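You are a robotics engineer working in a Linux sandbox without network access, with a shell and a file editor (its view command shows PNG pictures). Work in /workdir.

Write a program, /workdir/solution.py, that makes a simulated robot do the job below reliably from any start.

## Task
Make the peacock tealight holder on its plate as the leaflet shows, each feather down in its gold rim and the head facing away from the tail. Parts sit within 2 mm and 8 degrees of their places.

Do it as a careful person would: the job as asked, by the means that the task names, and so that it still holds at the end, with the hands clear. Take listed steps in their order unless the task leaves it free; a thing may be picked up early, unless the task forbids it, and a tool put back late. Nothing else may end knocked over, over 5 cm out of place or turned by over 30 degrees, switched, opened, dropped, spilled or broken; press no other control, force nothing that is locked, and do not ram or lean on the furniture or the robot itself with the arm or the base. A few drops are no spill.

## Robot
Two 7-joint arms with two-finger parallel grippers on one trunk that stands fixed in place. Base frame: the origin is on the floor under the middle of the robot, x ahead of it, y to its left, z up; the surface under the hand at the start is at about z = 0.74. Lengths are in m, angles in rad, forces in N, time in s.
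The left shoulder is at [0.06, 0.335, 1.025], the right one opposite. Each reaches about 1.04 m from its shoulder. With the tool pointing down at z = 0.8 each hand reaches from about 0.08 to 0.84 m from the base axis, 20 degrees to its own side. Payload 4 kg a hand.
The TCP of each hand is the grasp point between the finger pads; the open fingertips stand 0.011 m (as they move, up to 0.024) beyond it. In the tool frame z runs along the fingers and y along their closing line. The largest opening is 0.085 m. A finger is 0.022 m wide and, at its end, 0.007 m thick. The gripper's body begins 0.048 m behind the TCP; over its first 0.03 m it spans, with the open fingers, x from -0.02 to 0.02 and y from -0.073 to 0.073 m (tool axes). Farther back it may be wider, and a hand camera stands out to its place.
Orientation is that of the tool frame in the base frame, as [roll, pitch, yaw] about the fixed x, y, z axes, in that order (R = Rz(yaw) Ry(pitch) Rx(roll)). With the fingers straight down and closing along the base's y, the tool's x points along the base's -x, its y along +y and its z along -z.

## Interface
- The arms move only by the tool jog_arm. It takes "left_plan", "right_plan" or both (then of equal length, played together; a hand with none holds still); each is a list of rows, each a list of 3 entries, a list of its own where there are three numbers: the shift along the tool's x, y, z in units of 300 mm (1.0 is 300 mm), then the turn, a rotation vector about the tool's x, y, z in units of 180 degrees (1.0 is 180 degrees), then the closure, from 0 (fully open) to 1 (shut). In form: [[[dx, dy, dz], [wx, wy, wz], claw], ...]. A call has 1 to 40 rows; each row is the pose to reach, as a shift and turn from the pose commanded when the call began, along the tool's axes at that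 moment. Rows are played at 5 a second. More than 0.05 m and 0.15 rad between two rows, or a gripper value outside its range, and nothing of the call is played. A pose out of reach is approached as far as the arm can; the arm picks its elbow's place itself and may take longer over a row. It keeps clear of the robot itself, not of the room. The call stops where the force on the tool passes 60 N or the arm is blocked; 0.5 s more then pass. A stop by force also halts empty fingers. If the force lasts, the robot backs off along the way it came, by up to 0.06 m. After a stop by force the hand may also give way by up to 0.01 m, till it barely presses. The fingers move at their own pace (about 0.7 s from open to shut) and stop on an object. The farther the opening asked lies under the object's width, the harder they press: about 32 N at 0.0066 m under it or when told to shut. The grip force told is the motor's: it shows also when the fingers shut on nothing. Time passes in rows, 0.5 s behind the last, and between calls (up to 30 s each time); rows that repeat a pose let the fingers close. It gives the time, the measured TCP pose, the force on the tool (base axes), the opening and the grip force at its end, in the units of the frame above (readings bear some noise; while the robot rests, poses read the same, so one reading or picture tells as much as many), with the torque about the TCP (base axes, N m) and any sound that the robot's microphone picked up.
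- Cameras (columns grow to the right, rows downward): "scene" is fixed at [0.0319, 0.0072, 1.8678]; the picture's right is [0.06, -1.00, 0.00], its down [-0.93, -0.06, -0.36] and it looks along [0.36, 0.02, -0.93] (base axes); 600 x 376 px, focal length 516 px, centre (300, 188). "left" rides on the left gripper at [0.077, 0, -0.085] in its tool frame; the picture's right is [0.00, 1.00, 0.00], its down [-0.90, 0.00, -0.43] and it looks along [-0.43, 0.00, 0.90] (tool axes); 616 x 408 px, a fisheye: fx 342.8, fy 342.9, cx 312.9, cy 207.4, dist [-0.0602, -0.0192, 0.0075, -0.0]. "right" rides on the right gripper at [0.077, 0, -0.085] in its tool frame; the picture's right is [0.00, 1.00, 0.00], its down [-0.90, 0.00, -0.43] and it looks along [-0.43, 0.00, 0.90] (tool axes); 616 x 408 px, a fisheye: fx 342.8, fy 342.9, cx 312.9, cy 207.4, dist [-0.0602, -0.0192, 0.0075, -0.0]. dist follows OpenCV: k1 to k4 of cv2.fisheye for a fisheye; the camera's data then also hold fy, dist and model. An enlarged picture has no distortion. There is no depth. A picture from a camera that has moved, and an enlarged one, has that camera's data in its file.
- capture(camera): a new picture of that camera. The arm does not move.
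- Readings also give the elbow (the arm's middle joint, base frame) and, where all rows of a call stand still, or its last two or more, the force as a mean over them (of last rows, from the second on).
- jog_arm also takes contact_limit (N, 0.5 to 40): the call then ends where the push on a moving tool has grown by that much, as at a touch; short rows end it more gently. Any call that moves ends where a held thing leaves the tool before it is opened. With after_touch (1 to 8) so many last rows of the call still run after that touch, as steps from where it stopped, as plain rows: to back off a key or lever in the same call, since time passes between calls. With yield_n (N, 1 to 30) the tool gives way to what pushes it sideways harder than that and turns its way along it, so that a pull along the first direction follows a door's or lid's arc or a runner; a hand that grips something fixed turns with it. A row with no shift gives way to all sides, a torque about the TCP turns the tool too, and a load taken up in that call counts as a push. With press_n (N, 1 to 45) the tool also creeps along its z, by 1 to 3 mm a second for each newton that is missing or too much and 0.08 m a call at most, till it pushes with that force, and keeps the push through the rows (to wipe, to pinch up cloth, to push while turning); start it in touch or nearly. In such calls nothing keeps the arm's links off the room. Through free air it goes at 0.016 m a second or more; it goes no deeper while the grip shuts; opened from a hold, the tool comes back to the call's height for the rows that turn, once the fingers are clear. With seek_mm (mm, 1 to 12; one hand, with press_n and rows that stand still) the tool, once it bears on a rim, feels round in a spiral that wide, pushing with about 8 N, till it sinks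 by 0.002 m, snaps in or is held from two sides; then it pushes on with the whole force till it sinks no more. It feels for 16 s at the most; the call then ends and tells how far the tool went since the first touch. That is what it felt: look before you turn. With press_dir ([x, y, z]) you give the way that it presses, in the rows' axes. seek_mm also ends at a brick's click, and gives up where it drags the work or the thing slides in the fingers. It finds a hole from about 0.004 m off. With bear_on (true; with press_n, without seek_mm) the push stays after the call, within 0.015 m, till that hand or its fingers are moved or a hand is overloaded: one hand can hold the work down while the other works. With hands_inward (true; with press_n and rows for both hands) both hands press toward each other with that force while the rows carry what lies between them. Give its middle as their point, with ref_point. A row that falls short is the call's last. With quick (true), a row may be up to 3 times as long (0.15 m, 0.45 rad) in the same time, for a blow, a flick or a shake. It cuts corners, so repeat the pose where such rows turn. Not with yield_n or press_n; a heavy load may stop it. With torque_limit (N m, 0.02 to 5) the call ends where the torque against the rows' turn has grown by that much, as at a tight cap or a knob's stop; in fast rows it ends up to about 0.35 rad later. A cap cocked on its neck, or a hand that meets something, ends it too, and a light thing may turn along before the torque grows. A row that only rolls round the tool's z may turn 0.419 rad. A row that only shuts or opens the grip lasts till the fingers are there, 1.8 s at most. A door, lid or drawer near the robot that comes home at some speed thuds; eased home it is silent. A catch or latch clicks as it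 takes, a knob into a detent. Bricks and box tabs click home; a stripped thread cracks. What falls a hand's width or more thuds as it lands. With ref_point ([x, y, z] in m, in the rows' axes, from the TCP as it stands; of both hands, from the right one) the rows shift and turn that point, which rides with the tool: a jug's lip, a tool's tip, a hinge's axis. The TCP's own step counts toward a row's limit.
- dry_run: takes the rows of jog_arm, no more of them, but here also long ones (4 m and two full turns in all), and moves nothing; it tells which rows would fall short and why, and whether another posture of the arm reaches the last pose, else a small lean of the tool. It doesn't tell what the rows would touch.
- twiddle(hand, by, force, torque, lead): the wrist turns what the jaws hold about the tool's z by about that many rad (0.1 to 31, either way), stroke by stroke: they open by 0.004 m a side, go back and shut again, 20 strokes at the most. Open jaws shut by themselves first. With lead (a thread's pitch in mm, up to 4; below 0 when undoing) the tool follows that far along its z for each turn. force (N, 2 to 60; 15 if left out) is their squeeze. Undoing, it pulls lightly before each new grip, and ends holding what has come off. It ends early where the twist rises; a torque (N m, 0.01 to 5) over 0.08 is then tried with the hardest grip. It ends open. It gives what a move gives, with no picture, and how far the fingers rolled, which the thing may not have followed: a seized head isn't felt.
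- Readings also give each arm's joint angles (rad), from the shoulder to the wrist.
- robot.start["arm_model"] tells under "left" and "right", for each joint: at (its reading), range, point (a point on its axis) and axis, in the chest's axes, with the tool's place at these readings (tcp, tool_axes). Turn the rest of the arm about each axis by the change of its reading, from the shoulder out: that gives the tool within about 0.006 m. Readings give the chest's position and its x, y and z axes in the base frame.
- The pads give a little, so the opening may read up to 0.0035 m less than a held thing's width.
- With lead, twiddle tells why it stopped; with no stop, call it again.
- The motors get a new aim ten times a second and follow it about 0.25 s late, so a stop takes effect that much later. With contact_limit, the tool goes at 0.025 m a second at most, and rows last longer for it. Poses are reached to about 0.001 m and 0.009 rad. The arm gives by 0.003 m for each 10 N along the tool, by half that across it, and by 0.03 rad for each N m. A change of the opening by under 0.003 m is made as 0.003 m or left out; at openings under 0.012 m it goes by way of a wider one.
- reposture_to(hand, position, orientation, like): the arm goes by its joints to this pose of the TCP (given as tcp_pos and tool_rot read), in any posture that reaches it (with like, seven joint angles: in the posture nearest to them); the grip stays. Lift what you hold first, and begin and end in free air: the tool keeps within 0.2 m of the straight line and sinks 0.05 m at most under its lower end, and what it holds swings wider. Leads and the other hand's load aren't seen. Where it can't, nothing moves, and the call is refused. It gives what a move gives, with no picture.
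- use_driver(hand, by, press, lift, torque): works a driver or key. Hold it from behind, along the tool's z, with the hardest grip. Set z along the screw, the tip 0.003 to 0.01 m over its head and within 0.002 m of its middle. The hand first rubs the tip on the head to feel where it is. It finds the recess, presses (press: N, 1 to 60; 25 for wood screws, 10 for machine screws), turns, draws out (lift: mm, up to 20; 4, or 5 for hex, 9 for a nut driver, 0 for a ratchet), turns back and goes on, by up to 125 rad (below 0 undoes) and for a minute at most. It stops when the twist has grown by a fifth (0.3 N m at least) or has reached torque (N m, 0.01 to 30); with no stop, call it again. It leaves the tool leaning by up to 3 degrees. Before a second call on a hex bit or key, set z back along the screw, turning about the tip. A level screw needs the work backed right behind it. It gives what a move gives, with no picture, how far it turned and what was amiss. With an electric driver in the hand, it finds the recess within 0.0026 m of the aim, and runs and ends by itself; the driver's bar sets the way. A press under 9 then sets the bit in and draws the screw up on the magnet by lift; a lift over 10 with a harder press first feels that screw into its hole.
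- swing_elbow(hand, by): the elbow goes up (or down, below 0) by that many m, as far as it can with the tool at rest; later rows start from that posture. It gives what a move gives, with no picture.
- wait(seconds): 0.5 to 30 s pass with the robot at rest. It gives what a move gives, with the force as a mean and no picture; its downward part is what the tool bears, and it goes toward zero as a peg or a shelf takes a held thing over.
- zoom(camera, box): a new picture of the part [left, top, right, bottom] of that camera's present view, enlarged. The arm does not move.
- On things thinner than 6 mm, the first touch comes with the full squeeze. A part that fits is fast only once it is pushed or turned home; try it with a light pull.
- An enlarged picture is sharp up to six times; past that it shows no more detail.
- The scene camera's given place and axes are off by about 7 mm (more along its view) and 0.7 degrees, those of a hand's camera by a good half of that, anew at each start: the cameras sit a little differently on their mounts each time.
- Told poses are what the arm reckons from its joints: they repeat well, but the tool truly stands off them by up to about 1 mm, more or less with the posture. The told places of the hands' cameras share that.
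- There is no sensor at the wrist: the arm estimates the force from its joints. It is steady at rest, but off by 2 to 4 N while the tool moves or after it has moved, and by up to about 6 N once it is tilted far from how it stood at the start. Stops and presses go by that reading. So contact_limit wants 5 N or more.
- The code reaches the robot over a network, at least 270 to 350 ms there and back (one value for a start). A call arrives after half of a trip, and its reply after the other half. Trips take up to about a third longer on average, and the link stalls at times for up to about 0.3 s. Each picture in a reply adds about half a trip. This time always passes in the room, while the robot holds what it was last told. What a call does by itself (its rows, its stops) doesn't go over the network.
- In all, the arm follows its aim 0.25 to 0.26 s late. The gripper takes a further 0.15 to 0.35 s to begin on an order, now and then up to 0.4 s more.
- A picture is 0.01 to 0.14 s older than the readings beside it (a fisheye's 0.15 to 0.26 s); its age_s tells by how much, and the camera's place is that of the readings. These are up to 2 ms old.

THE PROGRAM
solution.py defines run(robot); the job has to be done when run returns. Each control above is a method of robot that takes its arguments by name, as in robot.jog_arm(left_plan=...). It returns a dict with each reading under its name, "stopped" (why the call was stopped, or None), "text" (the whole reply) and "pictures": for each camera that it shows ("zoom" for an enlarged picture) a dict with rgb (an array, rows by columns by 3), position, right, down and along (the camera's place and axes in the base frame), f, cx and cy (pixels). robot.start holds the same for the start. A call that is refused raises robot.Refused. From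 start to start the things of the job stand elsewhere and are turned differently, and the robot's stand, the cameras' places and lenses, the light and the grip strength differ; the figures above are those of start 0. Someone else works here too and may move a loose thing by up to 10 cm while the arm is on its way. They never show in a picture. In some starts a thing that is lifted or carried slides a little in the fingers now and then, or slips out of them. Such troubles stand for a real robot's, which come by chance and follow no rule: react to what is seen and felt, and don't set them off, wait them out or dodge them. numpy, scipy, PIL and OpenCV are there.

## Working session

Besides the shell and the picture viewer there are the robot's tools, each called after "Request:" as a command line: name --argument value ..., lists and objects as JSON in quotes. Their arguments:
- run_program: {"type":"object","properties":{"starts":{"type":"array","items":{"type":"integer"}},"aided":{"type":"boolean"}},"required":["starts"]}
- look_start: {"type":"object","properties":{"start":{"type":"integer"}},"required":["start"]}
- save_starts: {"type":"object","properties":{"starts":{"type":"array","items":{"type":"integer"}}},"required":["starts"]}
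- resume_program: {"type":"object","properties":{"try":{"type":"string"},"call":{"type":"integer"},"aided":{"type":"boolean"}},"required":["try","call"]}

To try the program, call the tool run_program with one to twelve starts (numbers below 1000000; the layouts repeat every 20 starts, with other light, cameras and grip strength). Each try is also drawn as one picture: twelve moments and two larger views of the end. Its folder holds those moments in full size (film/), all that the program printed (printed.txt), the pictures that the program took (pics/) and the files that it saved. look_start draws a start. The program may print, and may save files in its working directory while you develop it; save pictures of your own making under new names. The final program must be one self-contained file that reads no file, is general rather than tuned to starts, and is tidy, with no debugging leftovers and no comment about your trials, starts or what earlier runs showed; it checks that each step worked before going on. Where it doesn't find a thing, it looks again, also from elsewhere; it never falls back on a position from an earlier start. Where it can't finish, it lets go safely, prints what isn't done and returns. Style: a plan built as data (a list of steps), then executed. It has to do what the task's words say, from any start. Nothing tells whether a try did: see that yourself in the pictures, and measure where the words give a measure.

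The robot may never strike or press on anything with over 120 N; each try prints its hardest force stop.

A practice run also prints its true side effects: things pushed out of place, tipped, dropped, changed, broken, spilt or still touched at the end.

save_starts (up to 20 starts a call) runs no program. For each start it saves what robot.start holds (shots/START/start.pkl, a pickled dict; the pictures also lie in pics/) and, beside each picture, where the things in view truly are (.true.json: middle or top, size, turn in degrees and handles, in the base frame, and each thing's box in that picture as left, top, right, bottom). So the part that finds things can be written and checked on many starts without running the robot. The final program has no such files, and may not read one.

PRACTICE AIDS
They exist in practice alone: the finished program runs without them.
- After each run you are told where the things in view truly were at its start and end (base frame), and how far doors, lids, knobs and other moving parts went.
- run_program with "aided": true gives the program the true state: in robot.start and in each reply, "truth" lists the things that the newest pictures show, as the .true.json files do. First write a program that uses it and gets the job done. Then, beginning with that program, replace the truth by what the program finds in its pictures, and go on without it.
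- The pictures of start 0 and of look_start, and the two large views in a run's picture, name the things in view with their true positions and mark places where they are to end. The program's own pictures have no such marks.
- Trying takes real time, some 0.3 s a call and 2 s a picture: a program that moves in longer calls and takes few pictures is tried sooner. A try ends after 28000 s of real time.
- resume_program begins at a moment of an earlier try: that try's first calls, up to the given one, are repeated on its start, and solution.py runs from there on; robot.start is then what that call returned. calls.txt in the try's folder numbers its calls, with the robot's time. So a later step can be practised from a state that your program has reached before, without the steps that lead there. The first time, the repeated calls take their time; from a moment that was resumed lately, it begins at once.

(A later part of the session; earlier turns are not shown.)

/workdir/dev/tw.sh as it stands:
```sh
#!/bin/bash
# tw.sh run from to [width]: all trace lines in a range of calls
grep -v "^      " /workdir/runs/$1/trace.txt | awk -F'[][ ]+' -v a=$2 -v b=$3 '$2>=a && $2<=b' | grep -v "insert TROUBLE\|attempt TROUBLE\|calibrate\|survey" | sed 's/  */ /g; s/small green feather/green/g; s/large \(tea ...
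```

Request:
run_program --starts '[121,125,128,130,133,134]' --aided true

```text
start 121: the program ran to its end; ended at 1135 s after 626 calls; force stops 0; side effects: none; picture: runs/027_start121/film.png
truly, at the start (base frame, m): peacock plate middle [0.413, -0.175, 0.772], turned -90.0 degrees; purple silk bangle middle [0.242, -0.163, 0.754], turned 149.0 degrees; gold silk bangle middle [0.254, -0.282, 0.756], turned -10.0 degrees; purple silk bangle middle [0.451, -0.538, 0.752], turned 149.0 degrees; candle cup middle [0.339, -0.377, 0.761], turned -124.0 degrees; tealight middle [0.58, -0.436, 0.748], turned -164.0 degrees; peacock head middle [0.392, -0.45, 0.791], turned -142.0 degrees; large teal feather middle [0.532, 0.006, 0.757], turned 38.0 degrees; large blue feather middle [0.559, 0.069, 0.749], turned -110.0 degrees; large teal feather middle [0.488, 0.096, 0.757], turned -75.0 degrees; large blue feather middle [0.406, -0.006, 0.757], turned 142.0 degrees; large teal feather middle [0.423, 0.221, 0.746], turned -50.0 degrees; large blue feather middle [0.278, 0.222, 0.746], turned 111.0 degrees; large teal feather middle [0.266, -0.01, 0.757], turned 82.0 degrees; small green feather middle [0.339, 0.011, 0.757], turned 131.0 degrees; small green feather middle [0.34, 0.076, 0.757], turned 11.0 degrees
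truly, at the end (base frame, m): peacock plate middle [0.413, -0.175, 0.772], turned -90.0 degrees; purple silk bangle middle [0.394, -0.175, 0.768], turned 148.0 degrees; gold silk bangle middle [0.395, -0.174, 0.778], turned -8.0 degrees; purple silk bangle middle [0.395, -0.175, 0.788], turned 147.0 degrees; candle cup middle [0.396, -0.175, 0.794], turned -124.0 degrees; tealight middle [0.395, -0.174, 0.806], turned -164.0 degrees; peacock head middle [0.329, -0.175, 0.803], turned -90.0 degrees; large teal feather middle [0.48, -0.223, 0.769], turned -31.0 degrees; large blue feather middle [0.494, -0.175, 0.769], turned 0.0 degrees; large teal feather middle [0.48, -0.126, 0.769], turned 30.0 degrees; large blue feather middle [0.445, -0.26, 0.769], turned -61.0 degrees; large teal feather middle [0.395, -0.077, 0.769], turned 89.0 degrees; large blue feather middle [0.444, -0.09, 0.769], turned 60.0 degrees; large teal feather middle [0.395, -0.273, 0.769], turned -90.0 degrees; small green feather middle [0.444, -0.213, 0.769], turned -38.0 degrees; small green feather middle [0.457, -0.174, 0.769], turned -1.0 degrees
large blue feather in outer rim 4: the large blue feather has moved in the fingers
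large blue feather in outer rim 6: the large blue feather has moved in the fingers
The peacock tealight holder is finished.
calls 626 sim 1135 cpu 86 real 892

start 125: the program ran to its end; ended at 1340 s after 714 calls; force stops 0; side effects: none; picture: runs/027_start125/film.png
truly, at the start (base frame, m): peacock plate middle [0.513, -0.125, 0.772], turned -90.0 degrees; purple silk bangle middle [0.341, -0.324, 0.754], turned 34.0 degrees; gold silk bangle middle [0.386, -0.439, 0.756], turned 94.0 degrees; purple silk bangle middle [0.486, -0.455, 0.756], turned 93.0 degrees; candle cup middle [0.534, -0.31, 0.761], turned -84.0 degrees; tealight middle [0.602, -0.34, 0.759], turned -109.0 degrees; peacock head middle [0.515, -0.391, 0.791], turned -27.0 degrees; large teal feather middle [0.583, 0.055, 0.757], turned 123.0 degrees; large blue feather middle [0.734, 0.101, 0.746], turned 24.0 degrees; large teal feather middle [0.443, 0.272, 0.746], turned 13.0 degrees; large blue feather middle [0.628, 0.201, 0.757], turned 119.0 degrees; large teal feather middle [0.421, 0.197, 0.757], turned 148.0 degrees; large blue feather middle [0.587, 0.27, 0.746], turned -80.0 degrees; large teal feather middle [0.367, -0.011, 0.757], turned -175.0 degrees; small green feather middle [0.529, 0.078, 0.757], turned -41.0 degrees; small green feather middle [0.37, -0.09, 0.757], turned -132.0 degrees
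truly, at the end (base frame, m): peacock plate middle [0.519, -0.075, 0.772], turned -89.0 degrees; purple silk bangle middle [0.501, -0.075, 0.788], turned 32.0 degrees; gold silk bangle middle [0.501, -0.074, 0.778], turned 92.0 degrees; purple silk bangle middle [0.501, -0.074, 0.768], turned 94.0 degrees; candle cup middle [0.501, -0.075, 0.794], turned -85.0 degrees; tealight middle [0.5, -0.075, 0.806], turned -108.0 degrees; peacock head middle [0.436, -0.077, 0.803], turned -89.0 degrees; large teal feather middle [0.587, -0.123, 0.769], turned -29.0 degrees; large blue feather middle [0.599, -0.073, 0.769], turned 3.0 degrees; large teal feather middle [0.499, 0.023, 0.769], turned 91.0 degrees; large blue feather middle [0.552, -0.158, 0.769], turned -59.0 degrees; large teal feather middle [0.585, -0.024, 0.769], turned 31.0 degrees; large blue feather middle [0.549, 0.011, 0.769], turned 61.0 degrees; large teal feather middle [0.503, -0.173, 0.769], turned -89.0 degrees; small green feather middle [0.552, -0.112, 0.769], turned -37.0 degrees; small green feather middle [0.517, -0.135, 0.769], turned -74.0 degrees
small green feather in inner rim 5: no grasp was found for the small green feather
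purple bangle number 1 on the post: the purple bangle is no longer where it was
The peacock tealight holder is finished.
calls 714 sim 1340 cpu 97 real 972

start 128: the program ran to its end; ended at 1363 s after 705 calls; force stops 0; side effects: none; picture: runs/027_start128/film.png
truly, at the start (base frame, m): peacock plate middle [0.513, -0.125, 0.772], turned -90.0 degrees; purple silk bangle middle [0.339, -0.321, 0.753], turned 95.0 degrees; gold silk bangle middle [0.425, -0.397, 0.756], turned 97.0 degrees; purple silk bangle middle [0.536, -0.402, 0.756], turned -94.0 degrees; candle cup middle [0.473, -0.316, 0.761], turned -137.0 degrees; tealight middle [0.68, -0.395, 0.748], turned -7.0 degrees; peacock head middle [0.528, -0.484, 0.78], turned 108.0 degrees; large teal feather middle [0.637, 0.028, 0.757], turned -171.0 degrees; large blue feather middle [0.609, 0.135, 0.757], turned 179.0 degrees; large teal feather middle [0.559, 0.166, 0.757], turned -75.0 degrees; large blue feather middle [0.36, -0.146, 0.757], turned -107.0 degrees; large teal feather middle [0.537, 0.234, 0.75], turned -163.0 degrees; large blue feather middle [0.387, 0.269, 0.746], turned -165.0 degrees; large teal feather middle [0.421, 0.08, 0.757], turned -24.0 degrees; small green feather middle [0.523, 0.086, 0.757], turned -11.0 degrees; small green feather middle [0.463, 0.101, 0.757], turned -81.0 degrees
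truly, at the end (base frame, m): peacock plate middle [0.513, -0.125, 0.772], turned -90.0 degrees; purple silk bangle middle [0.496, -0.125, 0.788], turned 97.0 degrees; gold silk bangle middle [0.494, -0.125, 0.778], turned 93.0 degrees; purple silk bangle middle [0.496, -0.126, 0.768], turned -93.0 degrees; candle cup middle [0.495, -0.124, 0.794], turned -138.0 degrees; tealight middle [0.496, -0.124, 0.806], turned -9.0 degrees; peacock head middle [0.429, -0.125, 0.803], turned -91.0 degrees; large teal feather middle [0.58, -0.174, 0.769], turned -30.0 degrees; large blue feather middle [0.593, -0.125, 0.769], turned 3.0 degrees; large teal feather middle [0.58, -0.076, 0.769], turned 31.0 degrees; large blue feather middle [0.544, -0.21, 0.769], turned -60.0 degrees; large teal feather middle [0.495, -0.027, 0.769], turned 89.0 degrees; large blue feather middle [0.544, -0.04, 0.769], turned 60.0 degrees; large teal feather middle [0.495, -0.224, 0.769], turned -91.0 degrees; small green feather middle [0.51, -0.185, 0.769], turned -76.0 degrees; small green feather middle [0.544, -0.164, 0.769], turned -39.0 degrees
small green feather in inner rim 5: the small green feather has moved in the fingers
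The peacock tealight holder is finished.
calls 705 sim 1363 cpu 96 real 995

start 130: the program ran to its end; ended at 1431 s after 781 calls; force stops 0; side effects: none; picture: runs/027_start130/film.png
truly, at the start (base frame, m): peacock plate middle [0.513, -0.025, 0.772], turned -90.0 degrees; purple silk bangle middle [0.361, -0.282, 0.756], turned -96.0 degrees; gold silk bangle middle [0.363, -0.375, 0.752], turned -40.0 degrees; purple silk bangle middle [0.507, -0.289, 0.756], turned 93.0 degrees; candle cup middle [0.481, -0.211, 0.761], turned 101.0 degrees; tealight middle [0.621, -0.204, 0.759], turned 98.0 degrees; peacock head middle [0.524, -0.387, 0.78], turned 64.0 degrees; large teal feather middle [0.737, 0.218, 0.746], turned -124.0 degrees; large blue feather middle [0.619, 0.222, 0.757], turned 79.0 degrees; large teal feather middle [0.458, 0.25, 0.757], turned 148.0 degrees; large blue feather middle [0.484, 0.143, 0.757], turned 20.0 degrees; large teal feather middle [0.471, 0.331, 0.753], turned 97.0 degrees; large blue feather middle [0.571, 0.337, 0.749], turned 18.0 degrees; large teal feather middle [0.352, 0.131, 0.757], turned -135.0 degrees; small green feather middle [0.353, 0.067, 0.757], turned -137.0 degrees; small green feather middle [0.351, 0.314, 0.757], turned 39.0 degrees
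truly, at the end (base frame, m): peacock plate middle [0.512, -0.025, 0.772], turned -90.0 degrees; purple silk bangle middle [0.494, -0.024, 0.768], turned -100.0 degrees; gold silk bangle middle [0.495, -0.024, 0.778], turned 16.0 degrees; purple silk bangle middle [0.495, -0.025, 0.788], turned 93.0 degrees; candle cup middle [0.495, -0.025, 0.794], turned 98.0 degrees; tealight middle [0.496, -0.025, 0.806], turned 98.0 degrees; peacock head middle [0.429, -0.024, 0.803], turned -92.0 degrees; large teal feather middle [0.58, 0.024, 0.769], turned 30.0 degrees; large blue feather middle [0.593, -0.024, 0.769], turned 0.0 degrees; large teal feather middle [0.495, -0.123, 0.769], turned -90.0 degrees; large blue feather middle [0.544, -0.11, 0.769], turned -60.0 degrees; large teal feather middle [0.495, 0.073, 0.769], turned 90.0 degrees; large blue feather middle [0.544, 0.06, 0.769], turned 60.0 degrees; large teal feather middle [0.579, -0.074, 0.769], turned -30.0 degrees; small green feather middle [0.51, -0.085, 0.769], turned -75.0 degrees; small green feather middle [0.544, 0.013, 0.769], turned 38.0 degrees
gold bangle number 2 on the post: the gold bangle has moved in the fingers
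The peacock tealight holder is finished.
calls 781 sim 1430 cpu 107 real 1083

start 133: the program ran to its end; ended at 1257 s after 697 calls; force stops 0; side effects: none; picture: runs/027_start133/film.png
truly, at the start (base frame, m): peacock plate middle [0.463, -0.075, 0.772], turned -90.0 degrees; purple silk bangle middle [0.291, -0.199, 0.754], turned -72.0 degrees; gold silk bangle middle [0.318, -0.382, 0.756], turned 158.0 degrees; purple silk bangle middle [0.452, -0.417, 0.756], turned -49.0 degrees; candle cup middle [0.598, -0.432, 0.757], turned 85.0 degrees; tealight middle [0.573, -0.244, 0.759], turned -96.0 degrees; peacock head middle [0.543, -0.385, 0.791], turned 174.0 degrees; large teal feather middle [0.601, 0.175, 0.753], turned -178.0 degrees; large blue feather middle [0.54, 0.097, 0.757], turned -27.0 degrees; large teal feather middle [0.483, 0.287, 0.751], turned 79.0 degrees; large blue feather middle [0.456, 0.087, 0.757], turned -149.0 degrees; large teal feather middle [0.392, 0.322, 0.746], turned 163.0 degrees; large blue feather middle [0.533, 0.281, 0.753], turned -122.0 degrees; large teal feather middle [0.33, 0.096, 0.757], turned -103.0 degrees; small green feather middle [0.385, 0.155, 0.757], turned 48.0 degrees; small green feather middle [0.406, 0.1, 0.757], turned 23.0 degrees
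truly, at the end (base frame, m): peacock plate middle [0.46, -0.128, 0.772], turned -90.0 degrees; purple silk bangle middle [0.442, -0.128, 0.788], turned -73.0 degrees; gold silk bangle middle [0.442, -0.129, 0.778], turned 156.0 degrees; purple silk bangle middle [0.443, -0.128, 0.768], turned -48.0 degrees; candle cup middle [0.442, -0.128, 0.794], turned 89.0 degrees; tealight middle [0.443, -0.129, 0.806], turned -96.0 degrees; peacock head middle [0.377, -0.128, 0.803], turned -90.0 degrees; large teal feather middle [0.528, -0.177, 0.769], turned -30.0 degrees; large blue feather middle [0.54, -0.127, 0.769], turned 0.0 degrees; large teal feather middle [0.527, -0.079, 0.769], turned 30.0 degrees; large blue feather middle [0.491, -0.213, 0.769], turned -60.0 degrees; large teal feather middle [0.442, -0.031, 0.769], turned 91.0 degrees; large blue feather middle [0.491, -0.043, 0.769], turned 60.0 degrees; large teal feather middle [0.443, -0.227, 0.769], turned -89.0 degrees; small green feather middle [0.491, -0.089, 0.769], turned 38.0 degrees; small green feather middle [0.505, -0.128, 0.769], turned 0.0 degrees
small green feather in inner rim 5: the small green feather has moved in the fingers
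purple bangle number 1 on the post: the fingers did not close on the purple bangle
candle cup in the post: the candle cup has moved in the fingers
The peacock tealight holder is finished.
calls 697 sim 1257 cpu 100 real 975

start 134: the program ran to its end; ended at 1334 s after 738 calls; force stops 0; side effects: none; picture: runs/027_start134/film.png
truly, at the start (base frame, m): peacock plate middle [0.513, -0.125, 0.772], turned -90.0 degrees; purple silk bangle middle [0.336, -0.184, 0.753], turned 39.0 degrees; gold silk bangle middle [0.375, -0.402, 0.756], turned -125.0 degrees; purple silk bangle middle [0.597, -0.494, 0.751], turned -131.0 degrees; candle cup middle [0.519, -0.347, 0.761], turned -87.0 degrees; tealight middle [0.649, -0.379, 0.756], turned -34.0 degrees; peacock head middle [0.555, -0.423, 0.791], turned 5.0 degrees; large teal feather middle [0.594, 0.054, 0.757], turned -17.0 degrees; large blue feather middle [0.594, 0.115, 0.757], turned 12.0 degrees; large teal feather middle [0.508, 0.167, 0.757], turned 128.0 degrees; large blue feather middle [0.358, 0.194, 0.757], turned 84.0 degrees; large teal feather middle [0.428, 0.276, 0.746], turned -169.0 degrees; large blue feather middle [0.45, 0.148, 0.757], turned 105.0 degrees; large teal feather middle [0.356, -0.069, 0.757], turned -123.0 degrees; small green feather middle [0.659, 0.202, 0.746], turned -116.0 degrees; small green feather middle [0.483, 0.085, 0.757], turned 121.0 degrees
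truly, at the end (base frame, m): peacock plate middle [0.513, -0.125, 0.772], turned -90.0 degrees; purple silk bangle middle [0.494, -0.125, 0.768], turned 39.0 degrees; gold silk bangle middle [0.495, -0.124, 0.778], turned -126.0 degrees; purple silk bangle middle [0.495, -0.125, 0.788], turned -130.0 degrees; candle cup middle [0.496, -0.126, 0.794], turned -87.0 degrees; tealight middle [0.496, -0.126, 0.806], turned -30.0 degrees; peacock head middle [0.429, -0.125, 0.803], turned -90.0 degrees; large teal feather middle [0.58, -0.174, 0.769], turned -30.0 degrees; large blue feather middle [0.544, -0.209, 0.769], turned -59.0 degrees; large teal feather middle [0.579, -0.076, 0.769], turned 30.0 degrees; large blue feather middle [0.544, -0.04, 0.769], turned 60.0 degrees; large teal feather middle [0.495, -0.026, 0.769], turned 89.0 degrees; large blue feather middle [0.593, -0.125, 0.769], turned 0.0 degrees; large teal feather middle [0.495, -0.223, 0.769], turned -90.0 degrees; small green feather middle [0.51, -0.064, 0.769], turned 77.0 degrees; small green feather middle [0.557, -0.124, 0.769], turned 0.0 degrees
small green feather in inner rim 2: the small green feather is no longer where it was
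The peacock tealight holder is finished.
calls 738 sim 1334 cpu 96 real 978
```

```bash
cd /workdir/dev; cat > tr.sh <<'EOF'
#!/bin/bash
# tr.sh run [before] [width]: the trace lines leading up to each trouble
grep -v "^      " /workdir/runs/$1/trace.txt | grep -v "insert TROUBLE\|attempt TROUBLE\|calibrate\|survey" | sed 's/  */ /g; s/small green feather/green/g; s/large \(teal\|blue\) feather/\1/g; s/examine \(\w*\).*->/ex \1/; s/measure_load/ml/; s/track_plate/tp/' | cut -c1-${3:-160} | grep -B${2:-3} "TROUBLE\|STOPPED\|refind_plate\|tp False"
EOF
chmod +x tr.sh; for r in 121 125 128; do echo "=== $r"; ./tr.sh 027_start$r 3; done
```

```text
=== 121
[ 65 202] ml s0.86 d[-0. -0.1] yaw0.6 mid [ 4.1 -0.5 22.7] TRUE candle cup [-122.1 -95.3 37.3] yaw-225 tilt0 
[ 65 202] tp True s1.00/151 d[-0.1 0.1 -0. 0. 0. -0. ] 
[ 65 202] line_up True off [0.2 0.4 5.7 0.1 0.2 0.2] aim-tcp [ 0.2 -0.1 0.2] 
[ 66 204] STOPPED jog_arm stopped in row 6 (right hand): the force on the tool changed by as much as was asked; the commanded pose now lies on the row's line, a
--
[ 326 636] ml s0.99 d[ 0.1 -0.1] yaw0.2 mid [ 2.4 -1.9 26.9] TRUE large blue f [ 4. -1.6 26.2] yaw-155 tilt26 
[ 327 638] pick opening 21.9 F 31.5 load [ -5.7 1.9 30.3 -180. -20. -19.2] 
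[ 330 646] ml s1.00 d[ 1.2 -0.1] yaw0.2 mid [ 3.7 -2. 27.3] TRUE large blue f [ 3.1 -1.6 27.1] yaw-161 tilt1 
[ 331 648] line_up TROUBLE the blue has moved in the fingers
--
[ 378 723] ml s1.00 d[-0.1 -0.1] yaw-0.6 mid [-6.5 -0.2 22.8] TRUE large blue f [-6.3 1.4 22.9] yaw0 tilt0 
[ 378 723] tp True s0.98/44 d[-0.2 0.6 -0. -0. 0. -0.1] 
[ 380 725] ml s1.00 d[ 0. -0.] yaw-0.7 mid [-6.4 -0.1 22.8] TRUE large blue f [-6.2 0.7 23. ] yaw-0 tilt1 
[ 380 725] tp False s0.52/25 d[-0.2 -0.1 -0. -0. 0. 0. ] 
[ 380 725] line_up False off [-0.8 -0.1 6. -0. 0.3 -0.1] aim-tcp [ 0.1 -0.2 0. ] 
[ 384 735] tp True s0.94/485 d[ 1.9 0.6 0. -0. -0. -0.1] 
[ 384 735] refind_plate [ 393.9 -175.4 763.4 -0. -0. -0.1] 
[ 386 744] ml s1.00 d[-2.6 0.8] yaw6.4 mid [-9. 0.7 22.8] TRUE large blue f [-9.2 2.8 24. ] yaw15 tilt2 
[ 387 746] line_up TROUBLE the blue has moved in the fingers
--
[ 596 1080] tp True s1.00/24 d[-0.2 -0.1 0. -0. 0. 0. ] 
[ 596 1080] line_up True off [ 0.3 0.2 14.3 0.1 -0.1 0.1] aim-tcp [ 0.8 0.2 -0.1] 
[ 597 1084] insert True off [-0.1 -0.1 0.7 -0. -0.2 0.1] force [-3.2 1.4 4.4] 
[ 604 1095] tp False s0.48/165 d[-0.3 -0.3 -0. 0. 0. -0. ] 
[ 607 1106] tp True s0.83/403 d[ 1.8 0.5 0. 0. -0. -0.1] 
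[ 607 1106] refind_plate [ 393.8 -175.5 763.4 0. -0. -0.1] 
[ 611 1113] tp False s0.45/152 d[ 0.3 0.1 -0. -0. 0. -0. ] 
[ 614 1115] tp True s0.82/405 d[ 1.9 0.5 0. 0. -0. -0.1] 
[ 614 1115] refind_plate [ 393.9 -175.5 763.4 0. -0. -0.1] 
[ 614 1115] inspect peacock head in its socket: True [-0.6 0. -0. 0. -0. -0.7] 0.82 0.72 0.74 0.74 0.74 0.73 TRUE peacock head [ 2.9 -0.4 39.6] yaw-270 tilt0 
[ 614 1115] attempt ==== peacock head in its socket True (3.8s)
[ 617 1118] tp True s0.92/363 d[ 1.8 0.6 0. 0. -0. -0.1] 
[ 617 1118] refind_plate [ 393.8 -175.4 763.4 0. -0. -0.1] 
=== 125
[ 68 211] ml s1.00 d[ 0.4 -0.2] yaw0.8 mid [ 3.5 -0.2 22.7] TRUE small green [ 2.9 1.1 23.4] yaw-179 tilt0 
[ 69 213] pick opening 14.8 F 28.1 load [ 0.2 -0.2 28.6 -180. 0. -0.8] 
[ 73 221] ml s0.91 d[-0.2 -0. ] yaw-0.1 mid [ 3.3 -0.3 22.7] TRUE small green [ 2.6 -0.7 23.4] yaw-179 tilt1 
[ 73 221] tp False s0.08/203 d[ 5.2 -0.5 0. -0. -0. -0. ] 
[ 73 221] line_up False off [ 0.1 -0.2 28.1 -0.1 -0.2 -0.1] aim-tcp [-0. -0.2 0.1] 
[ 77 227] tp True s1.00/685 d[ 5.3 1. -0. -0. 0. 1.3] 
[ 77 227] refind_plate [501.3 -75. 763.6 -0. 0. 1.3] 
--
[ 221 447] ex right green [ 335.1 -196. 746.1 -90.7 24.9 102.3] s0.97 n1 mid [ 328.7 -194. 744.5] TRUE purple silk [ 341. -324. 754.] yaw34 tilt17 
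[ 221 447] topple False green [ 335.1 -196. 746.1 -90.7 24.9 102.3] s0.97 n1 
[ 221 447] choose_grasp none 
[ 221 447] drag TROUBLE no grasp was found for the green
[ 226 454] ex right green [ 335.1 -195.7 747.4 -90.6 25. 102.3] s0.99 n1 mid [ 328.6 -193.7 745.8] TRUE purple silk [ 341. -324. 754.] yaw34 tilt17 
[ 226 454] choose_grasp none 
[ 229 464] STOPPED jog_arm stopped in row 15 (right hand): the force on the tool changed by as much as was asked; the commanded pose now lies on the row's line,
--
[ 489 951] attempt ==== blue in outer rim 6 True 
[ 495 970] ex right purple bangle [ 342.3 -323.6 748.4 -0.4 -17.3 -1.3] s0.87 n1 mid [ 340.8 -323.6 753.2] TRUE purple silk [ 341. -324. 754.] yaw34 tilt17 
[ 495 970] choose_grasp left w62 gap4.0 lean10 cost-0.2 [ 2.4 1.4 21. -180. -10. -150. ] tool [ 338.4 -322. 769.2 -171.1 4.8 -151.8] 
[ 501 988] pick TROUBLE the purple bangle is no longer where it was
--
[ 688 1292] tp True s1.00/26 d[-0.1 0.6 -0. -0. -0. 0. ] 
[ 688 1292] line_up True off [ 0.4 -0.1 14.1 -0.1 0. -0. ] aim-tcp [ 0.4 -0.1 0. ] 
[ 689 1296] insert True off [ 0.5 -0.3 0.2 -0.1 0. -0. ] force [-1.1 1.6 0.7] 
[ 696 1306] tp False s0.49/170 d[-0.3 -0.2 -0. 0. -0. 0.1] 
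[ 699 1317] tp True s0.82/407 d[ 5. 1.2 0. -0. -0. -2.7] 
[ 699 1317] refind_plate [500.9 -74.4 763.6 -0. -0. 1.3] 
[ 703 1323] tp False s0.40/162 d[-0.3 -0.1 -0. -0. -0. -0.1] 
[ 706 1326] tp True s0.81/406 d[ 5. 0.8 0. -0. -0. -2.7] 
[ 706 1326] refind_plate [500.9 -74.9 763.6 -0. -0. 1.3] 
[ 706 1326] inspect peacock head in its socket: True [ 0. -0.1 -0. 0. -0. -2.3] 0.81 0.66 0.73 0.71 0.71 0.72 TRUE peacock head [ 3. 0.6 39.4] yaw90 tilt0 
[ 706 1326] attempt ==== peacock head in its socket True (4.0s)
[ 709 1328] tp True s0.84/379 d[ 5.1 0.9 0. -0. -0. -2.7] 
[ 709 1328] refind_plate [501. -74.8 763.6 -0. -0. 1.3] 
=== 128
[ 178 415] ml s1.00 d[ 0.4 -1.2] yaw-18.4 mid [-3.3 -1.4 22.5] TRUE small green [-91.7 54.6 28.1] yaw-116 tilt0 
[ 178 415] tp True s0.95/164 d[-0.1 0. -0. -0. 0. -0. ] 
[ 180 418] ml s0.42 d[0.2 0.1] yaw0.4 mid [-3.5 0. 22.5] TRUE small green [-103.7 22.4 29.2] yaw-135 tilt0 
[ 181 420] line_up TROUBLE the green has moved in the fingers
--
[ 679 1322] tp True s0.89/27 d[ 0.2 0.2 0. 0. -0. 0. ] 
[ 679 1322] line_up True off [ 0.2 0.6 14. 0. 0. -0.1] aim-tcp [-0.1 -0.1 0. ] 
[ 680 1326] insert True off [ 0.5 0.5 0.4 0. 0. -0.1] force [ 2.7 -0.2 3.6] 
[ 687 1336] tp False s0.43/155 d[-0.2 -0.3 -0. -0. 0. -0.1] 
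[ 690 1339] tp True s0.79/364 d[ 3.1 0.5 0. -0. -0. -0.1] 
[ 690 1339] refind_plate [ 495.1 -123.5 763.1 -0. -0. -0.1] 
[ 694 1346] tp False s0.36/165 d[-0.1 -0.8 -0. -0. 0. 0. ] 
[ 697 1348] tp True s0.79/361 d[ 3.2 0.3 0. -0. -0. -0.1] 
[ 697 1348] refind_plate [ 495.2 -123.7 763.1 -0. -0. -0.1] 
[ 697 1348] inspect peacock head in its socket: True [ 0.2 0.7 -0. 0. -0. -6. ] 0.79 0.63 0.67 0.67 0.67 0.68 TRUE peacock head [ 4.2 1.5 39.9] yaw-271 tilt0 
[ 697 1348] attempt ==== peacock head in its socket True (4.2s)
[ 700 1351] tp True s0.84/335 d[ 3.2 0.3 0. 0. -0. -0.1] 
[ 700 1351] refind_plate [ 495.2 -123.7 763.1 0. -0. -0.1] 
```

```bash
cd /workdir/dev; for r in 130 133 134; do echo "=== $r"; ./tr.sh 027_start$r 3; done
```

```text
=== 130
[ 50 180] ex right green [343. -48.2 746.5 -89. 25.2 89.2] s0.84 n1 mid [337.1 -44.7 745. ] TRUE small green [353. 67. 757.] yaw-137 tilt0 
[ 50 180] topple False green [343. -48.2 746.5 -89. 25.2 89.2] s0.84 n1 
[ 50 180] choose_grasp none 
[ 53 189] STOPPED jog_arm stopped in row 15 (right hand): the force on the tool changed by as much as was asked; the commanded pose now lies on the row's line, 
--
[ 325 651] ex left teal [735.3 214.6 742.2 5.4 -20.8 54.9] s0.78 n1 mid [737.6 216.9 749.7] TRUE large teal f [737. 218. 746.] yaw-124 tilt0 
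[ 325 651] choose_grasp left w24 gap3.5 lean30 cost1.5 [ 8.4 2.9 26.9 180. 30. 19. ] tool [734. 213.3 770.4 178.1 8.6 74.2] 
[ 333 675] pick opening 21.6 F 36.1 load [ 8.9 3.1 27.7 180. 30. 19. ] 
[ 337 683] STOPPED jog_arm stopped in row 6 (left hand): the force on the tool changed by as much as was asked; the commanded pose now lies on the row's line, a
--
[ 562 1100] ml s0.46 d[-0.9 0.2] yaw0.0 mid [-1.1 0.2 13.8] TRUE gold silk ba [ 1. -0.8 11.7] yaw80 tilt15 
[ 563 1102] pick opening 54.3 F 2.8 load [ 1.1 1.9 18.8 -180. -10. -120. ] 
[ 566 1108] ml s0.42 d[ 0.2 -0.6] yaw-0.0 mid [-0. -0.6 14. ] TRUE gold silk ba [ 0.6 -1.6 11.8] yaw79 tilt2 
[ 567 1110] line_up TROUBLE the gold bangle has moved in the fingers
--
[ 708 1328] tp True s0.94/34 d[-0.4 -0.1 -0. -0. -0. -0. ] 
[ 708 1328] line_up True off [-0.1 -0.1 15.1 0.2 0.1 0.3] aim-tcp [ 0. -0.3 -0.6] 
[ 709 1332] insert True off [ 0.2 -0. 0.3 0.2 0.1 0.3] force [-1.8 -1.2 2.6] 
[ 716 1342] tp False s0.34/163 d[ 0.6 -0.2 -0. -0. 0. 0.1] 
[ 719 1344] tp True s0.80/372 d[ 2. 0.2 0. 0. -0. -0.1] 
[ 719 1344] refind_plate [494. -23.8 763.4 0. -0. -0.1] 
[ 723 1350] tp False s0.38/177 d[-0.6 -0. -0. -0. 0. -0.2] 
[ 726 1353] tp True s0.81/372 d[ 2.1 -0.2 0. -0. -0. -0. ] 
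[ 726 1353] refind_plate [494.1 -24.2 763.4 -0. -0. -0. ] 
[ 726 1353] inspect peacock head in its socket: True [ 0.4 -0.5 0. -0. 0. -5.8] 0.81 0.61 0.63 0.61 0.63 0.55 TRUE peacock head [ 3.1 -0.2 39.6] yaw-272 tilt0 
[ 726 1353] attempt ==== peacock head in its socket True (4.2s)
[ 729 1356] tp True s0.87/349 d[ 2.1 -0.1 0. -0. -0. -0. ] 
[ 729 1356] refind_plate [494.1 -24.1 763.4 -0. -0. -0. ] 
--
[ 749 1383] inspect green in inner rim 1: True [ 0.2 -0.1 -1.7 -0.9 -1.4 2.6] 0.79 0.53 0.80 0.79 0.86 0.86 TRUE small green [ 2.9 -1.1 5.6] yaw-179 tilt0 
[ 749 1383] attempt ==== green in inner rim 1 True 
[ 752 1386] tp True s0.86/359 d[ 2.1 0.1 0. -0. -0. -0. ] 
[ 752 1386] refind_plate [494.1 -23.9 763.4 -0. -0. -0. ] 
=== 133
[ 47 174] ml s1.00 d[-0.1 -0. ] yaw0.4 mid [-4.1 -0. 22.7] TRUE purple silk [42.4 84.6 25.4] yaw-36 tilt18 
[ 48 176] pick opening 14.8 F 21.2 load [ -0.4 0.1 28.6 -180. 0. 179.6] 
[ 51 180] ml s0.95 d[-0.2 -0. ] yaw0.1 mid [-4.2 -0. 22.7] TRUE tealight [127.7 -82.8 62.8] yaw-20 tilt0 
[ 51 180] tp False s0.06/199 d[-0.1 2.7 0. -0. 0. -0. ] 
[ 51 180] line_up False off [-0.3 -0.8 30.3 -0.1 0. 0.1] aim-tcp [-0.3 0.3 -2.4] 
[ 55 189] tp True s1.00/687 d[ 3. 0. 0. -0. -0. 0.2] 
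[ 55 189] refind_plate [ 443. -128. 762.6 -0. -0. 0.2] 
--
[ 169 388] ml s0.88 d[-0. -0.2] yaw1.1 mid [ 4. -0.2 22.7] TRUE large teal f [-12.6 -70.2 27.7] yaw125 tilt21 
[ 170 390] pick opening 14.8 F 23.3 load [ -0.3 -0.1 28.6 180. 0. -1.1] 
[ 172 392] ml s1.00 d[-1.8 -0.2] yaw3.2 mid [ 2.1 -0.4 22.7] TRUE small green [ 16.9 -37.7 50.6] yaw143 tilt0 
[ 173 394] line_up TROUBLE the green has moved in the fingers
--
[ 431 822] attempt ==== blue in outer rim 6 True 
[ 436 828] ex left purple bangle [ 292.6 -199.1 748.8 0.6 -17.3 -1.7] s0.97 n1 mid [ 291.1 -199.2 753.5] TRUE purple silk [ 291. -199. 754.] yaw-72 tilt18 
[ 436 828] choose_grasp left w62 gap4.0 lean10 cost-0.8 [ 2.1 1.2 19. -180. -10. -150. ] tool [ 289. -198. 767.6 -172. 5.3 -152. ] 
[ 443 844] STOPPED jog_arm stopped in row 2 (left hand): the held thing left the tool; the commanded pose is now the measured one
[ 444 844] STOPPED jog_arm stopped in row 2 (left hand): the held thing left the tool; the commanded pose is now the measured one
[ 446 847] pick TROUBLE the fingers did not close on the purple bangle
--
[ 571 1061] ml s0.94 d[ 0.2 -0.2] yaw-0.0 mid [-0.1 -0.2 22.6] TRUE candle cup [-0.6 0.9 21.7] yaw25 tilt22 
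[ 572 1063] pick opening 44.6 F 27.7 load [ 0.2 0.1 32.8 -180. -0. 75. ] 
[ 575 1068] ml s0.99 d[ 1.1 -0. ] yaw-0.0 mid [ 0.9 -0.3 22.6] TRUE candle cup [ 1.1 1.2 22.1] yaw29 tilt3 
[ 576 1070] line_up TROUBLE the candle cup has moved in the fingers
--
[ 659 1201] tp True s1.00/26 d[-0.2 0.2 -0. 0. 0. -0. ] 
[ 659 1201] line_up True off [-0.2 -0.4 13.5 0. 0.1 0.2] aim-tcp [ 0. -0.3 0.4] 
[ 660 1204] insert True off [ 0.4 -0.4 0.4 0. -0.1 0.3] force [-2.4 -0.5 1.5] 
[ 667 1215] tp False s0.50/176 d[-0.4 -0.1 -0. -0. -0. 0. ] 
[ 670 1217] tp True s0.82/377 d[ 4.9 -0.5 0. -0. -0. -0.1] 
[ 670 1217] refind_plate [ 440.9 -128.5 762.6 -0. -0. -0.1] 
[ 674 1224] tp False s0.53/182 d[-0.3 -0.9 -0. -0. 0. 0. ] 
[ 677 1226] tp True s0.83/380 d[ 4.9 -0.3 0. -0. -0. -0.1] 
[ 677 1226] refind_plate [ 440.9 -128.3 762.6 -0. -0. -0.1] 
[ 677 1226] inspect peacock head in its socket: True [-0. 0.6 0. -0. -0. -0.7] 0.83 0.73 0.71 0.72 0.72 0.71 TRUE peacock head [ 1.9 -0.2 40.4] yaw-270 tilt0 
[ 677 1226] attempt ==== peacock head in its socket True (4.8s)
[ 680 1229] tp True s0.87/355 d[ 4.9 -0.3 0. -0. -0. -0.1] 
[ 680 1229] refind_plate [ 440.9 -128.3 762.6 -0. -0. -0.1] 
=== 134
[ 72 213] attempt ==== green in inner rim 1 True (3.1s)
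[ 77 220] ex right green [481.3 88.9 751.3 0. -0. -59.2] s1.00 n1 mid [483.2 85.8 756.9] TRUE small green [483. 85. 757.] yaw121 tilt0 
[ 77 220] choose_grasp right w16 gap3.5 lean0 cost-1.8 [ 0. 0. 28.7 180. 0. 0. ] tool [ 481.3 88.9 780.1 -180. -0. -59.2] 
[ 80 227] pick TROUBLE the green is no longer where it was
--
[ 712 1286] tp True s1.00/25 d[-0. 0.1 0. -0. -0. 0. ] 
[ 712 1286] line_up True off [-0.1 -0.4 14.6 0. 0.2 0. ] aim-tcp [ 0.3 -0.3 -0.5] 
[ 713 1290] insert True off [ 0.1 0.3 0.1 -0.1 -0.4 0.1] force [ 0. -1. 2.5] 
[ 720 1300] tp False s0.51/174 d[-0. -0.1 -0. 0. -0. -0. ] 
[ 723 1311] tp True s0.82/380 d[ 3.3 -0.1 0. -0. -0. 0. ] 
[ 723 1311] refind_plate [ 495.3 -124.1 763.3 -0. -0. 0. ] 
[ 727 1317] tp False s0.39/168 d[-0.1 -0.5 -0. -0. -0. -0. ] 
[ 730 1320] tp True s0.82/377 d[ 3.5 -0.3 0. -0. -0. 0. ] 
[ 730 1320] refind_plate [ 495.5 -124.3 763.3 -0. -0. 0. ] 
[ 730 1320] inspect peacock head in its socket: True [-0.3 0.1 -0. 0. -0. -1.2] 0.82 0.62 0.71 0.71 0.71 0.71 TRUE peacock head [ 4.5 0.6 39.7] yaw90 tilt0 
[ 730 1320] attempt ==== peacock head in its socket True (4.0s)
[ 733 1323] tp True s0.88/359 d[ 3.5 -0.3 0. -0. -0. 0. ] 
[ 733 1323] refind_plate [ 495.5 -124.3 763.3 -0. -0. 0. ] 
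```

```bash
cd /workdir/dev; ./tw.sh 027_start125 226 275 170 | grep -v "ml \|tp \|line_up"; echo; ./tw.sh 027_start130 50 130 170 | grep -v "ml \|tp \|line_up" | head -30; echo; ./tw.sh 027_start130 726 781 170
```

```text
[ 226 454] ex right green [ 335.1 -195.7 747.4 -90.6 25. 102.3] s0.99 n1 mid [ 328.6 -193.7 745.8] TRUE purple silk [ 341. -324. 754.] yaw34 tilt17 
[ 226 454] choose_grasp none 
[ 229 464] STOPPED jog_arm stopped in row 15 (right hand): the force on the tool changed by as much as was asked; the commanded pose now lies on the row's line, as far al
[ 231 469] drag green [ 312. -186.1 747.4 -90.6 25. 102.3] s0.99 n1 
[ 231 469] attempt ==== green in inner rim 5 False 
[ 237 476] ex right green [ 331.6 -193.6 746.6 -91.3 24.6 101.4] s0.99 n1 mid [ 325.1 -191.5 745. ] TRUE purple silk [ 341. -324. 754.] yaw34 tilt17 
[ 237 476] topple False green [ 331.6 -193.6 746.6 -91.3 24.6 101.4] s0.99 n1 
[ 237 476] choose_grasp left w12 gap2.0 lean90 cost40.3 [ -5.6 -24.3 11.3 -102. 0. -26.8] tool [ 319. -191.1 770.8 166.8 -2.3 102. ] 
[ 246 503] pick opening 11.6 F 25.9 load [ -5.9 -24.5 6. -90. 0. -26.8] 
[ 254 530] lay_down green [510.8 109.5 763.3] s0.80 n2 
[ 254 530] attempt ==== green in inner rim 5 False 
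[ 264 570] ex left green [513.5 113.7 758.3 -89.6 23.5 167.8] s0.82 n1 mid [508.9 108.7 756.8] TRUE large teal f [583. 55. 757.] yaw123 tilt0 
[ 269 584] topple True green [511.1 118.6 756.8] s0.82 n1 
[ 269 584] attempt ==== green in inner rim 5 False 
[ 275 590] ex left green [ 515.7 121. 751.6 0. 0. -167.2] s1.00 n1 mid [512. 120.2 757.4] TRUE large teal f [583. 55. 757.] yaw123 tilt0 
[ 275 590] choose_grasp left w16 gap3.5 lean0 cost-1.8 [ 0. 0. 28.7 180. 0. 180. ] tool [515.7 121. 780.4 180. -0. 12.8] 

[ 50 180] ex right green [343. -48.2 746.5 -89. 25.2 89.2] s0.84 n1 mid [337.1 -44.7 745. ] TRUE small green [353. 67. 757.] yaw-137 tilt0 
[ 50 180] topple False green [343. -48.2 746.5 -89. 25.2 89.2] s0.84 n1 
[ 50 180] choose_grasp none 
[ 53 189] STOPPED jog_arm stopped in row 15 (right hand): the force on the tool changed by as much as was asked; the commanded pose now lies on the row's line, as far alo
[ 55 194] drag green [319.9 -38.6 746.5 -89. 25.2 89.2] s0.84 n1 
[ 55 194] attempt ==== green in inner rim 1 False 
[ 61 201] ex right green [349. 64.9 751.4 -0. -0. 43.1] s0.97 n1 mid [351.8 67.4 756. ] TRUE small green [353. 67. 757.] yaw-137 tilt0 
[ 61 201] choose_grasp right w16 gap3.5 lean0 cost-1.8 [ 0. 0. 28.7 180. 0. 0. ] tool [349. 64.9 780.1 180. -0. 43.1] 
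[ 69 221] pick opening 14.8 F 26.9 load [ -0.1 -0. 28.7 -180. 0. 2.5] 
[ 79 236] insert True off [ 0.4 -0.4 0.1 -0. 0.1 0.9] force [-0.6 -0.3 2.2] 
[ 86 246] inspect green in inner rim 1: True [-0.3 -0.1 -1.7 0.1 0.6 1.3] 0.69 0.64 0.79 0.80 0.72 0.88 TRUE small green [ 3.1 -1.1 5.6] yaw-179 tilt0 
[ 86 246] attempt ==== green in inner rim 1 True (3.2s)
[ 92 256] ex left green [525.2 292.2 751.4 -0. 0. 107.4] s1.00 n1 mid [524.1 295.7 757.1] TRUE large blue f [571. 337. 749.] yaw18 tilt90 
[ 92 256] choose_grasp left w16 gap3.5 lean0 cost-1.8 [ 0. 0. 28.7 180. 0. 180. ] tool [ 525.2 292.2 780.1 -180. -0. -72.6] 
[ 100 270] pick opening 14.8 F 27.7 load [ -0.1 0.1 28.2 -180. 0. -178.8] 
[ 110 284] insert True off [-0. -0.5 0.1 -0.2 -0.3 -0.3] force [ 0. -0.4 -0.2] 
[ 117 293] inspect green in inner rim 2: True [ 0.2 -0.4 0. 0.4 -0.9 -0.2] 0.99 0.94 0.93 0.93 0.95 0.95 TRUE small green [17.9 38.9 5.6] yaw-217 tilt0 
[ 117 293] attempt ==== green in inner rim 2 True (3.3s)
[ 122 299] ex left green [653.3 304.1 743.9 2.2 -37. 160.6] s0.99 n1 mid [654. 304.1 750.9] TRUE large blue f [571. 337. 749.] yaw18 tilt90 
[ 122 299] choose_grasp left w16 gap3.5 lean20 cost4.6 [ 2.7 0. 30.3 180. -20. 180. ] tool [668.9 299.8 769.7 178.2 17. -18.6] 
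[ 130 314] pick opening 14.8 F 23.9 load [ 2.8 0. 30.6 -180. -20. -178.3] 

[ 726 1353] tp True s0.81/372 d[ 2.1 -0.2 0. -0. -0. -0. ] 
[ 726 1353] refind_plate [494.1 -24.2 763.4 -0. -0. -0. ] 
[ 726 1353] inspect peacock head in its socket: True [ 0.4 -0.5 0. -0. 0. -5.8] 0.81 0.61 0.63 0.61 0.63 0.55 TRUE peacock head [ 3.1 -0.2 39.6] yaw-272 tilt0 
[ 726 1353] attempt ==== peacock head in its socket True (4.2s)
[ 729 1356] tp True s0.87/349 d[ 2.1 -0.1 0. -0. -0. -0. ] 
[ 729 1356] refind_plate [494.1 -24.1 763.4 -0. -0. -0. ] 
[ 733 1361] tp True s1.00/717 d[ 0.1 0.2 0. 0. -0. 0. ] 
[ 737 1366] tp True s0.69/391 d[-0.2 -0. -0. 0. 0. -0. ] 
[ 737 1366] inspect green in inner rim 1: False [ 0.5 -0.4 -2.8 -1.9 -1. 2. ] 0.69 0.48 0.63 0.87 0.88 0.88 TRUE small green [ 2.9 -0.8 5.6] yaw-179 tilt0 
[ 741 1372] tp True s0.92/349 d[-0.6 0. -0. -0. 0. -0.1] 
[ 741 1372] inspect green in inner rim 5: True [-0.6 0.1 -1.5 0.9 1.6 1.9] 0.92 0.61 0.60 0.58 0.87 0.46 TRUE large teal f [-28.4 -22.1 5.6] yaw194 tilt0 
[ 745 1378] tp True s0.84/253 d[ 0.2 -0.1 -0. -0. 0. 0.1] 
[ 745 1378] inspect teal in outer rim 7: True [ 0.3 -0.1 -1.4 0.1 -0.5 -0.4] 0.84 0.61 0.79 0.80 0.92 0.92 TRUE large teal f [7. 1.3 5.6] yaw180 tilt0 
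[ 745 1378] review 17 (3.4s)
[ 749 1383] tp True s0.79/387 d[ 0.1 -0.1 -0. 0. 0. 0. ] 
[ 749 1383] inspect green in inner rim 1: True [ 0.2 -0.1 -1.7 -0.9 -1.4 2.6] 0.79 0.53 0.80 0.79 0.86 0.86 TRUE small green [ 2.9 -1.1 5.6] yaw-179 tilt0 
[ 749 1383] attempt ==== green in inner rim 1 True 
[ 752 1386] tp True s0.86/359 d[ 2.1 0.1 0. -0. -0. -0. ] 
[ 752 1386] refind_plate [494.1 -23.9 763.4 -0. -0. -0. ] 
[ 756 1391] tp True s1.00/779 d[-0.2 -0.1 -0. -0. -0. 0. ] 
[ 760 1396] tp True s0.79/483 d[-0.2 0.1 -0. 0. 0. -0. ] 
[ 760 1396] inspect green in inner rim 2: True [-0.6 -1.3 -2.3 -1.3 1.8 -1.2] 0.79 0.52 0.88 0.89 0.79 0.79 TRUE large teal f [-32. -13.2 5.6] yaw-172 tilt0 
[ 764 1402] tp True s0.95/447 d[-0.1 -0.1 -0. -0. 0. -0. ] 
[ 764 1402] inspect green in inner rim 4: True [-0. 0.7 -1.1 0.3 0.1 0.4] 0.95 0.75 0.88 0.88 0.94 0.94 TRUE small green [3.5 1.8 5.6] yaw180 tilt0 
[ 768 1408] tp True s0.92/396 d[ 0.2 0.1 -0. -0. 0. -0. ] 
[ 768 1408] inspect blue in outer rim 6: True [-0.2 0.1 -1.1 -0.1 0.1 0.5] 0.92 0.69 0.87 0.89 0.88 0.88 TRUE large blue f [6.2 1.4 5.6] yaw180 tilt0 
[ 772 1415] tp True s0.99/306 d[-0.1 0.1 -0. -0. 0. 0. ] 
[ 772 1415] inspect green in inner rim 5: True [-0.5 -0.1 -1.2 0.5 0.8 1.3] 0.99 0.73 0.60 0.56 0.90 0.75 TRUE large teal f [-28.3 -22.3 5.6] yaw194 tilt0 
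[ 776 1421] tp True s0.76/242 d[ 0.3 -0.2 -0. -0. 0. 0.1] 
[ 776 1421] inspect teal in outer rim 7: True [ 0.1 -0.1 -1.8 0.5 -0.1 -0.2] 0.76 0.59 0.82 0.83 0.92 0.92 TRUE large teal f [6.9 1. 5.6] yaw180 tilt0 
[ 780 1426] tp True s0.81/384 d[-0.1 -0.1 -0. 0. 0. -0.1] 
[ 780 1426] inspect green in inner rim 1: True [ 0.7 -0.3 -1.3 -2.3 -4.7 4.7] 0.81 0.50 0.81 0.80 0.82 0.83 TRUE small green [ 3. -1.1 5.6] yaw-179 tilt0 
[ 780 1426] review 18 (5.0s)
```

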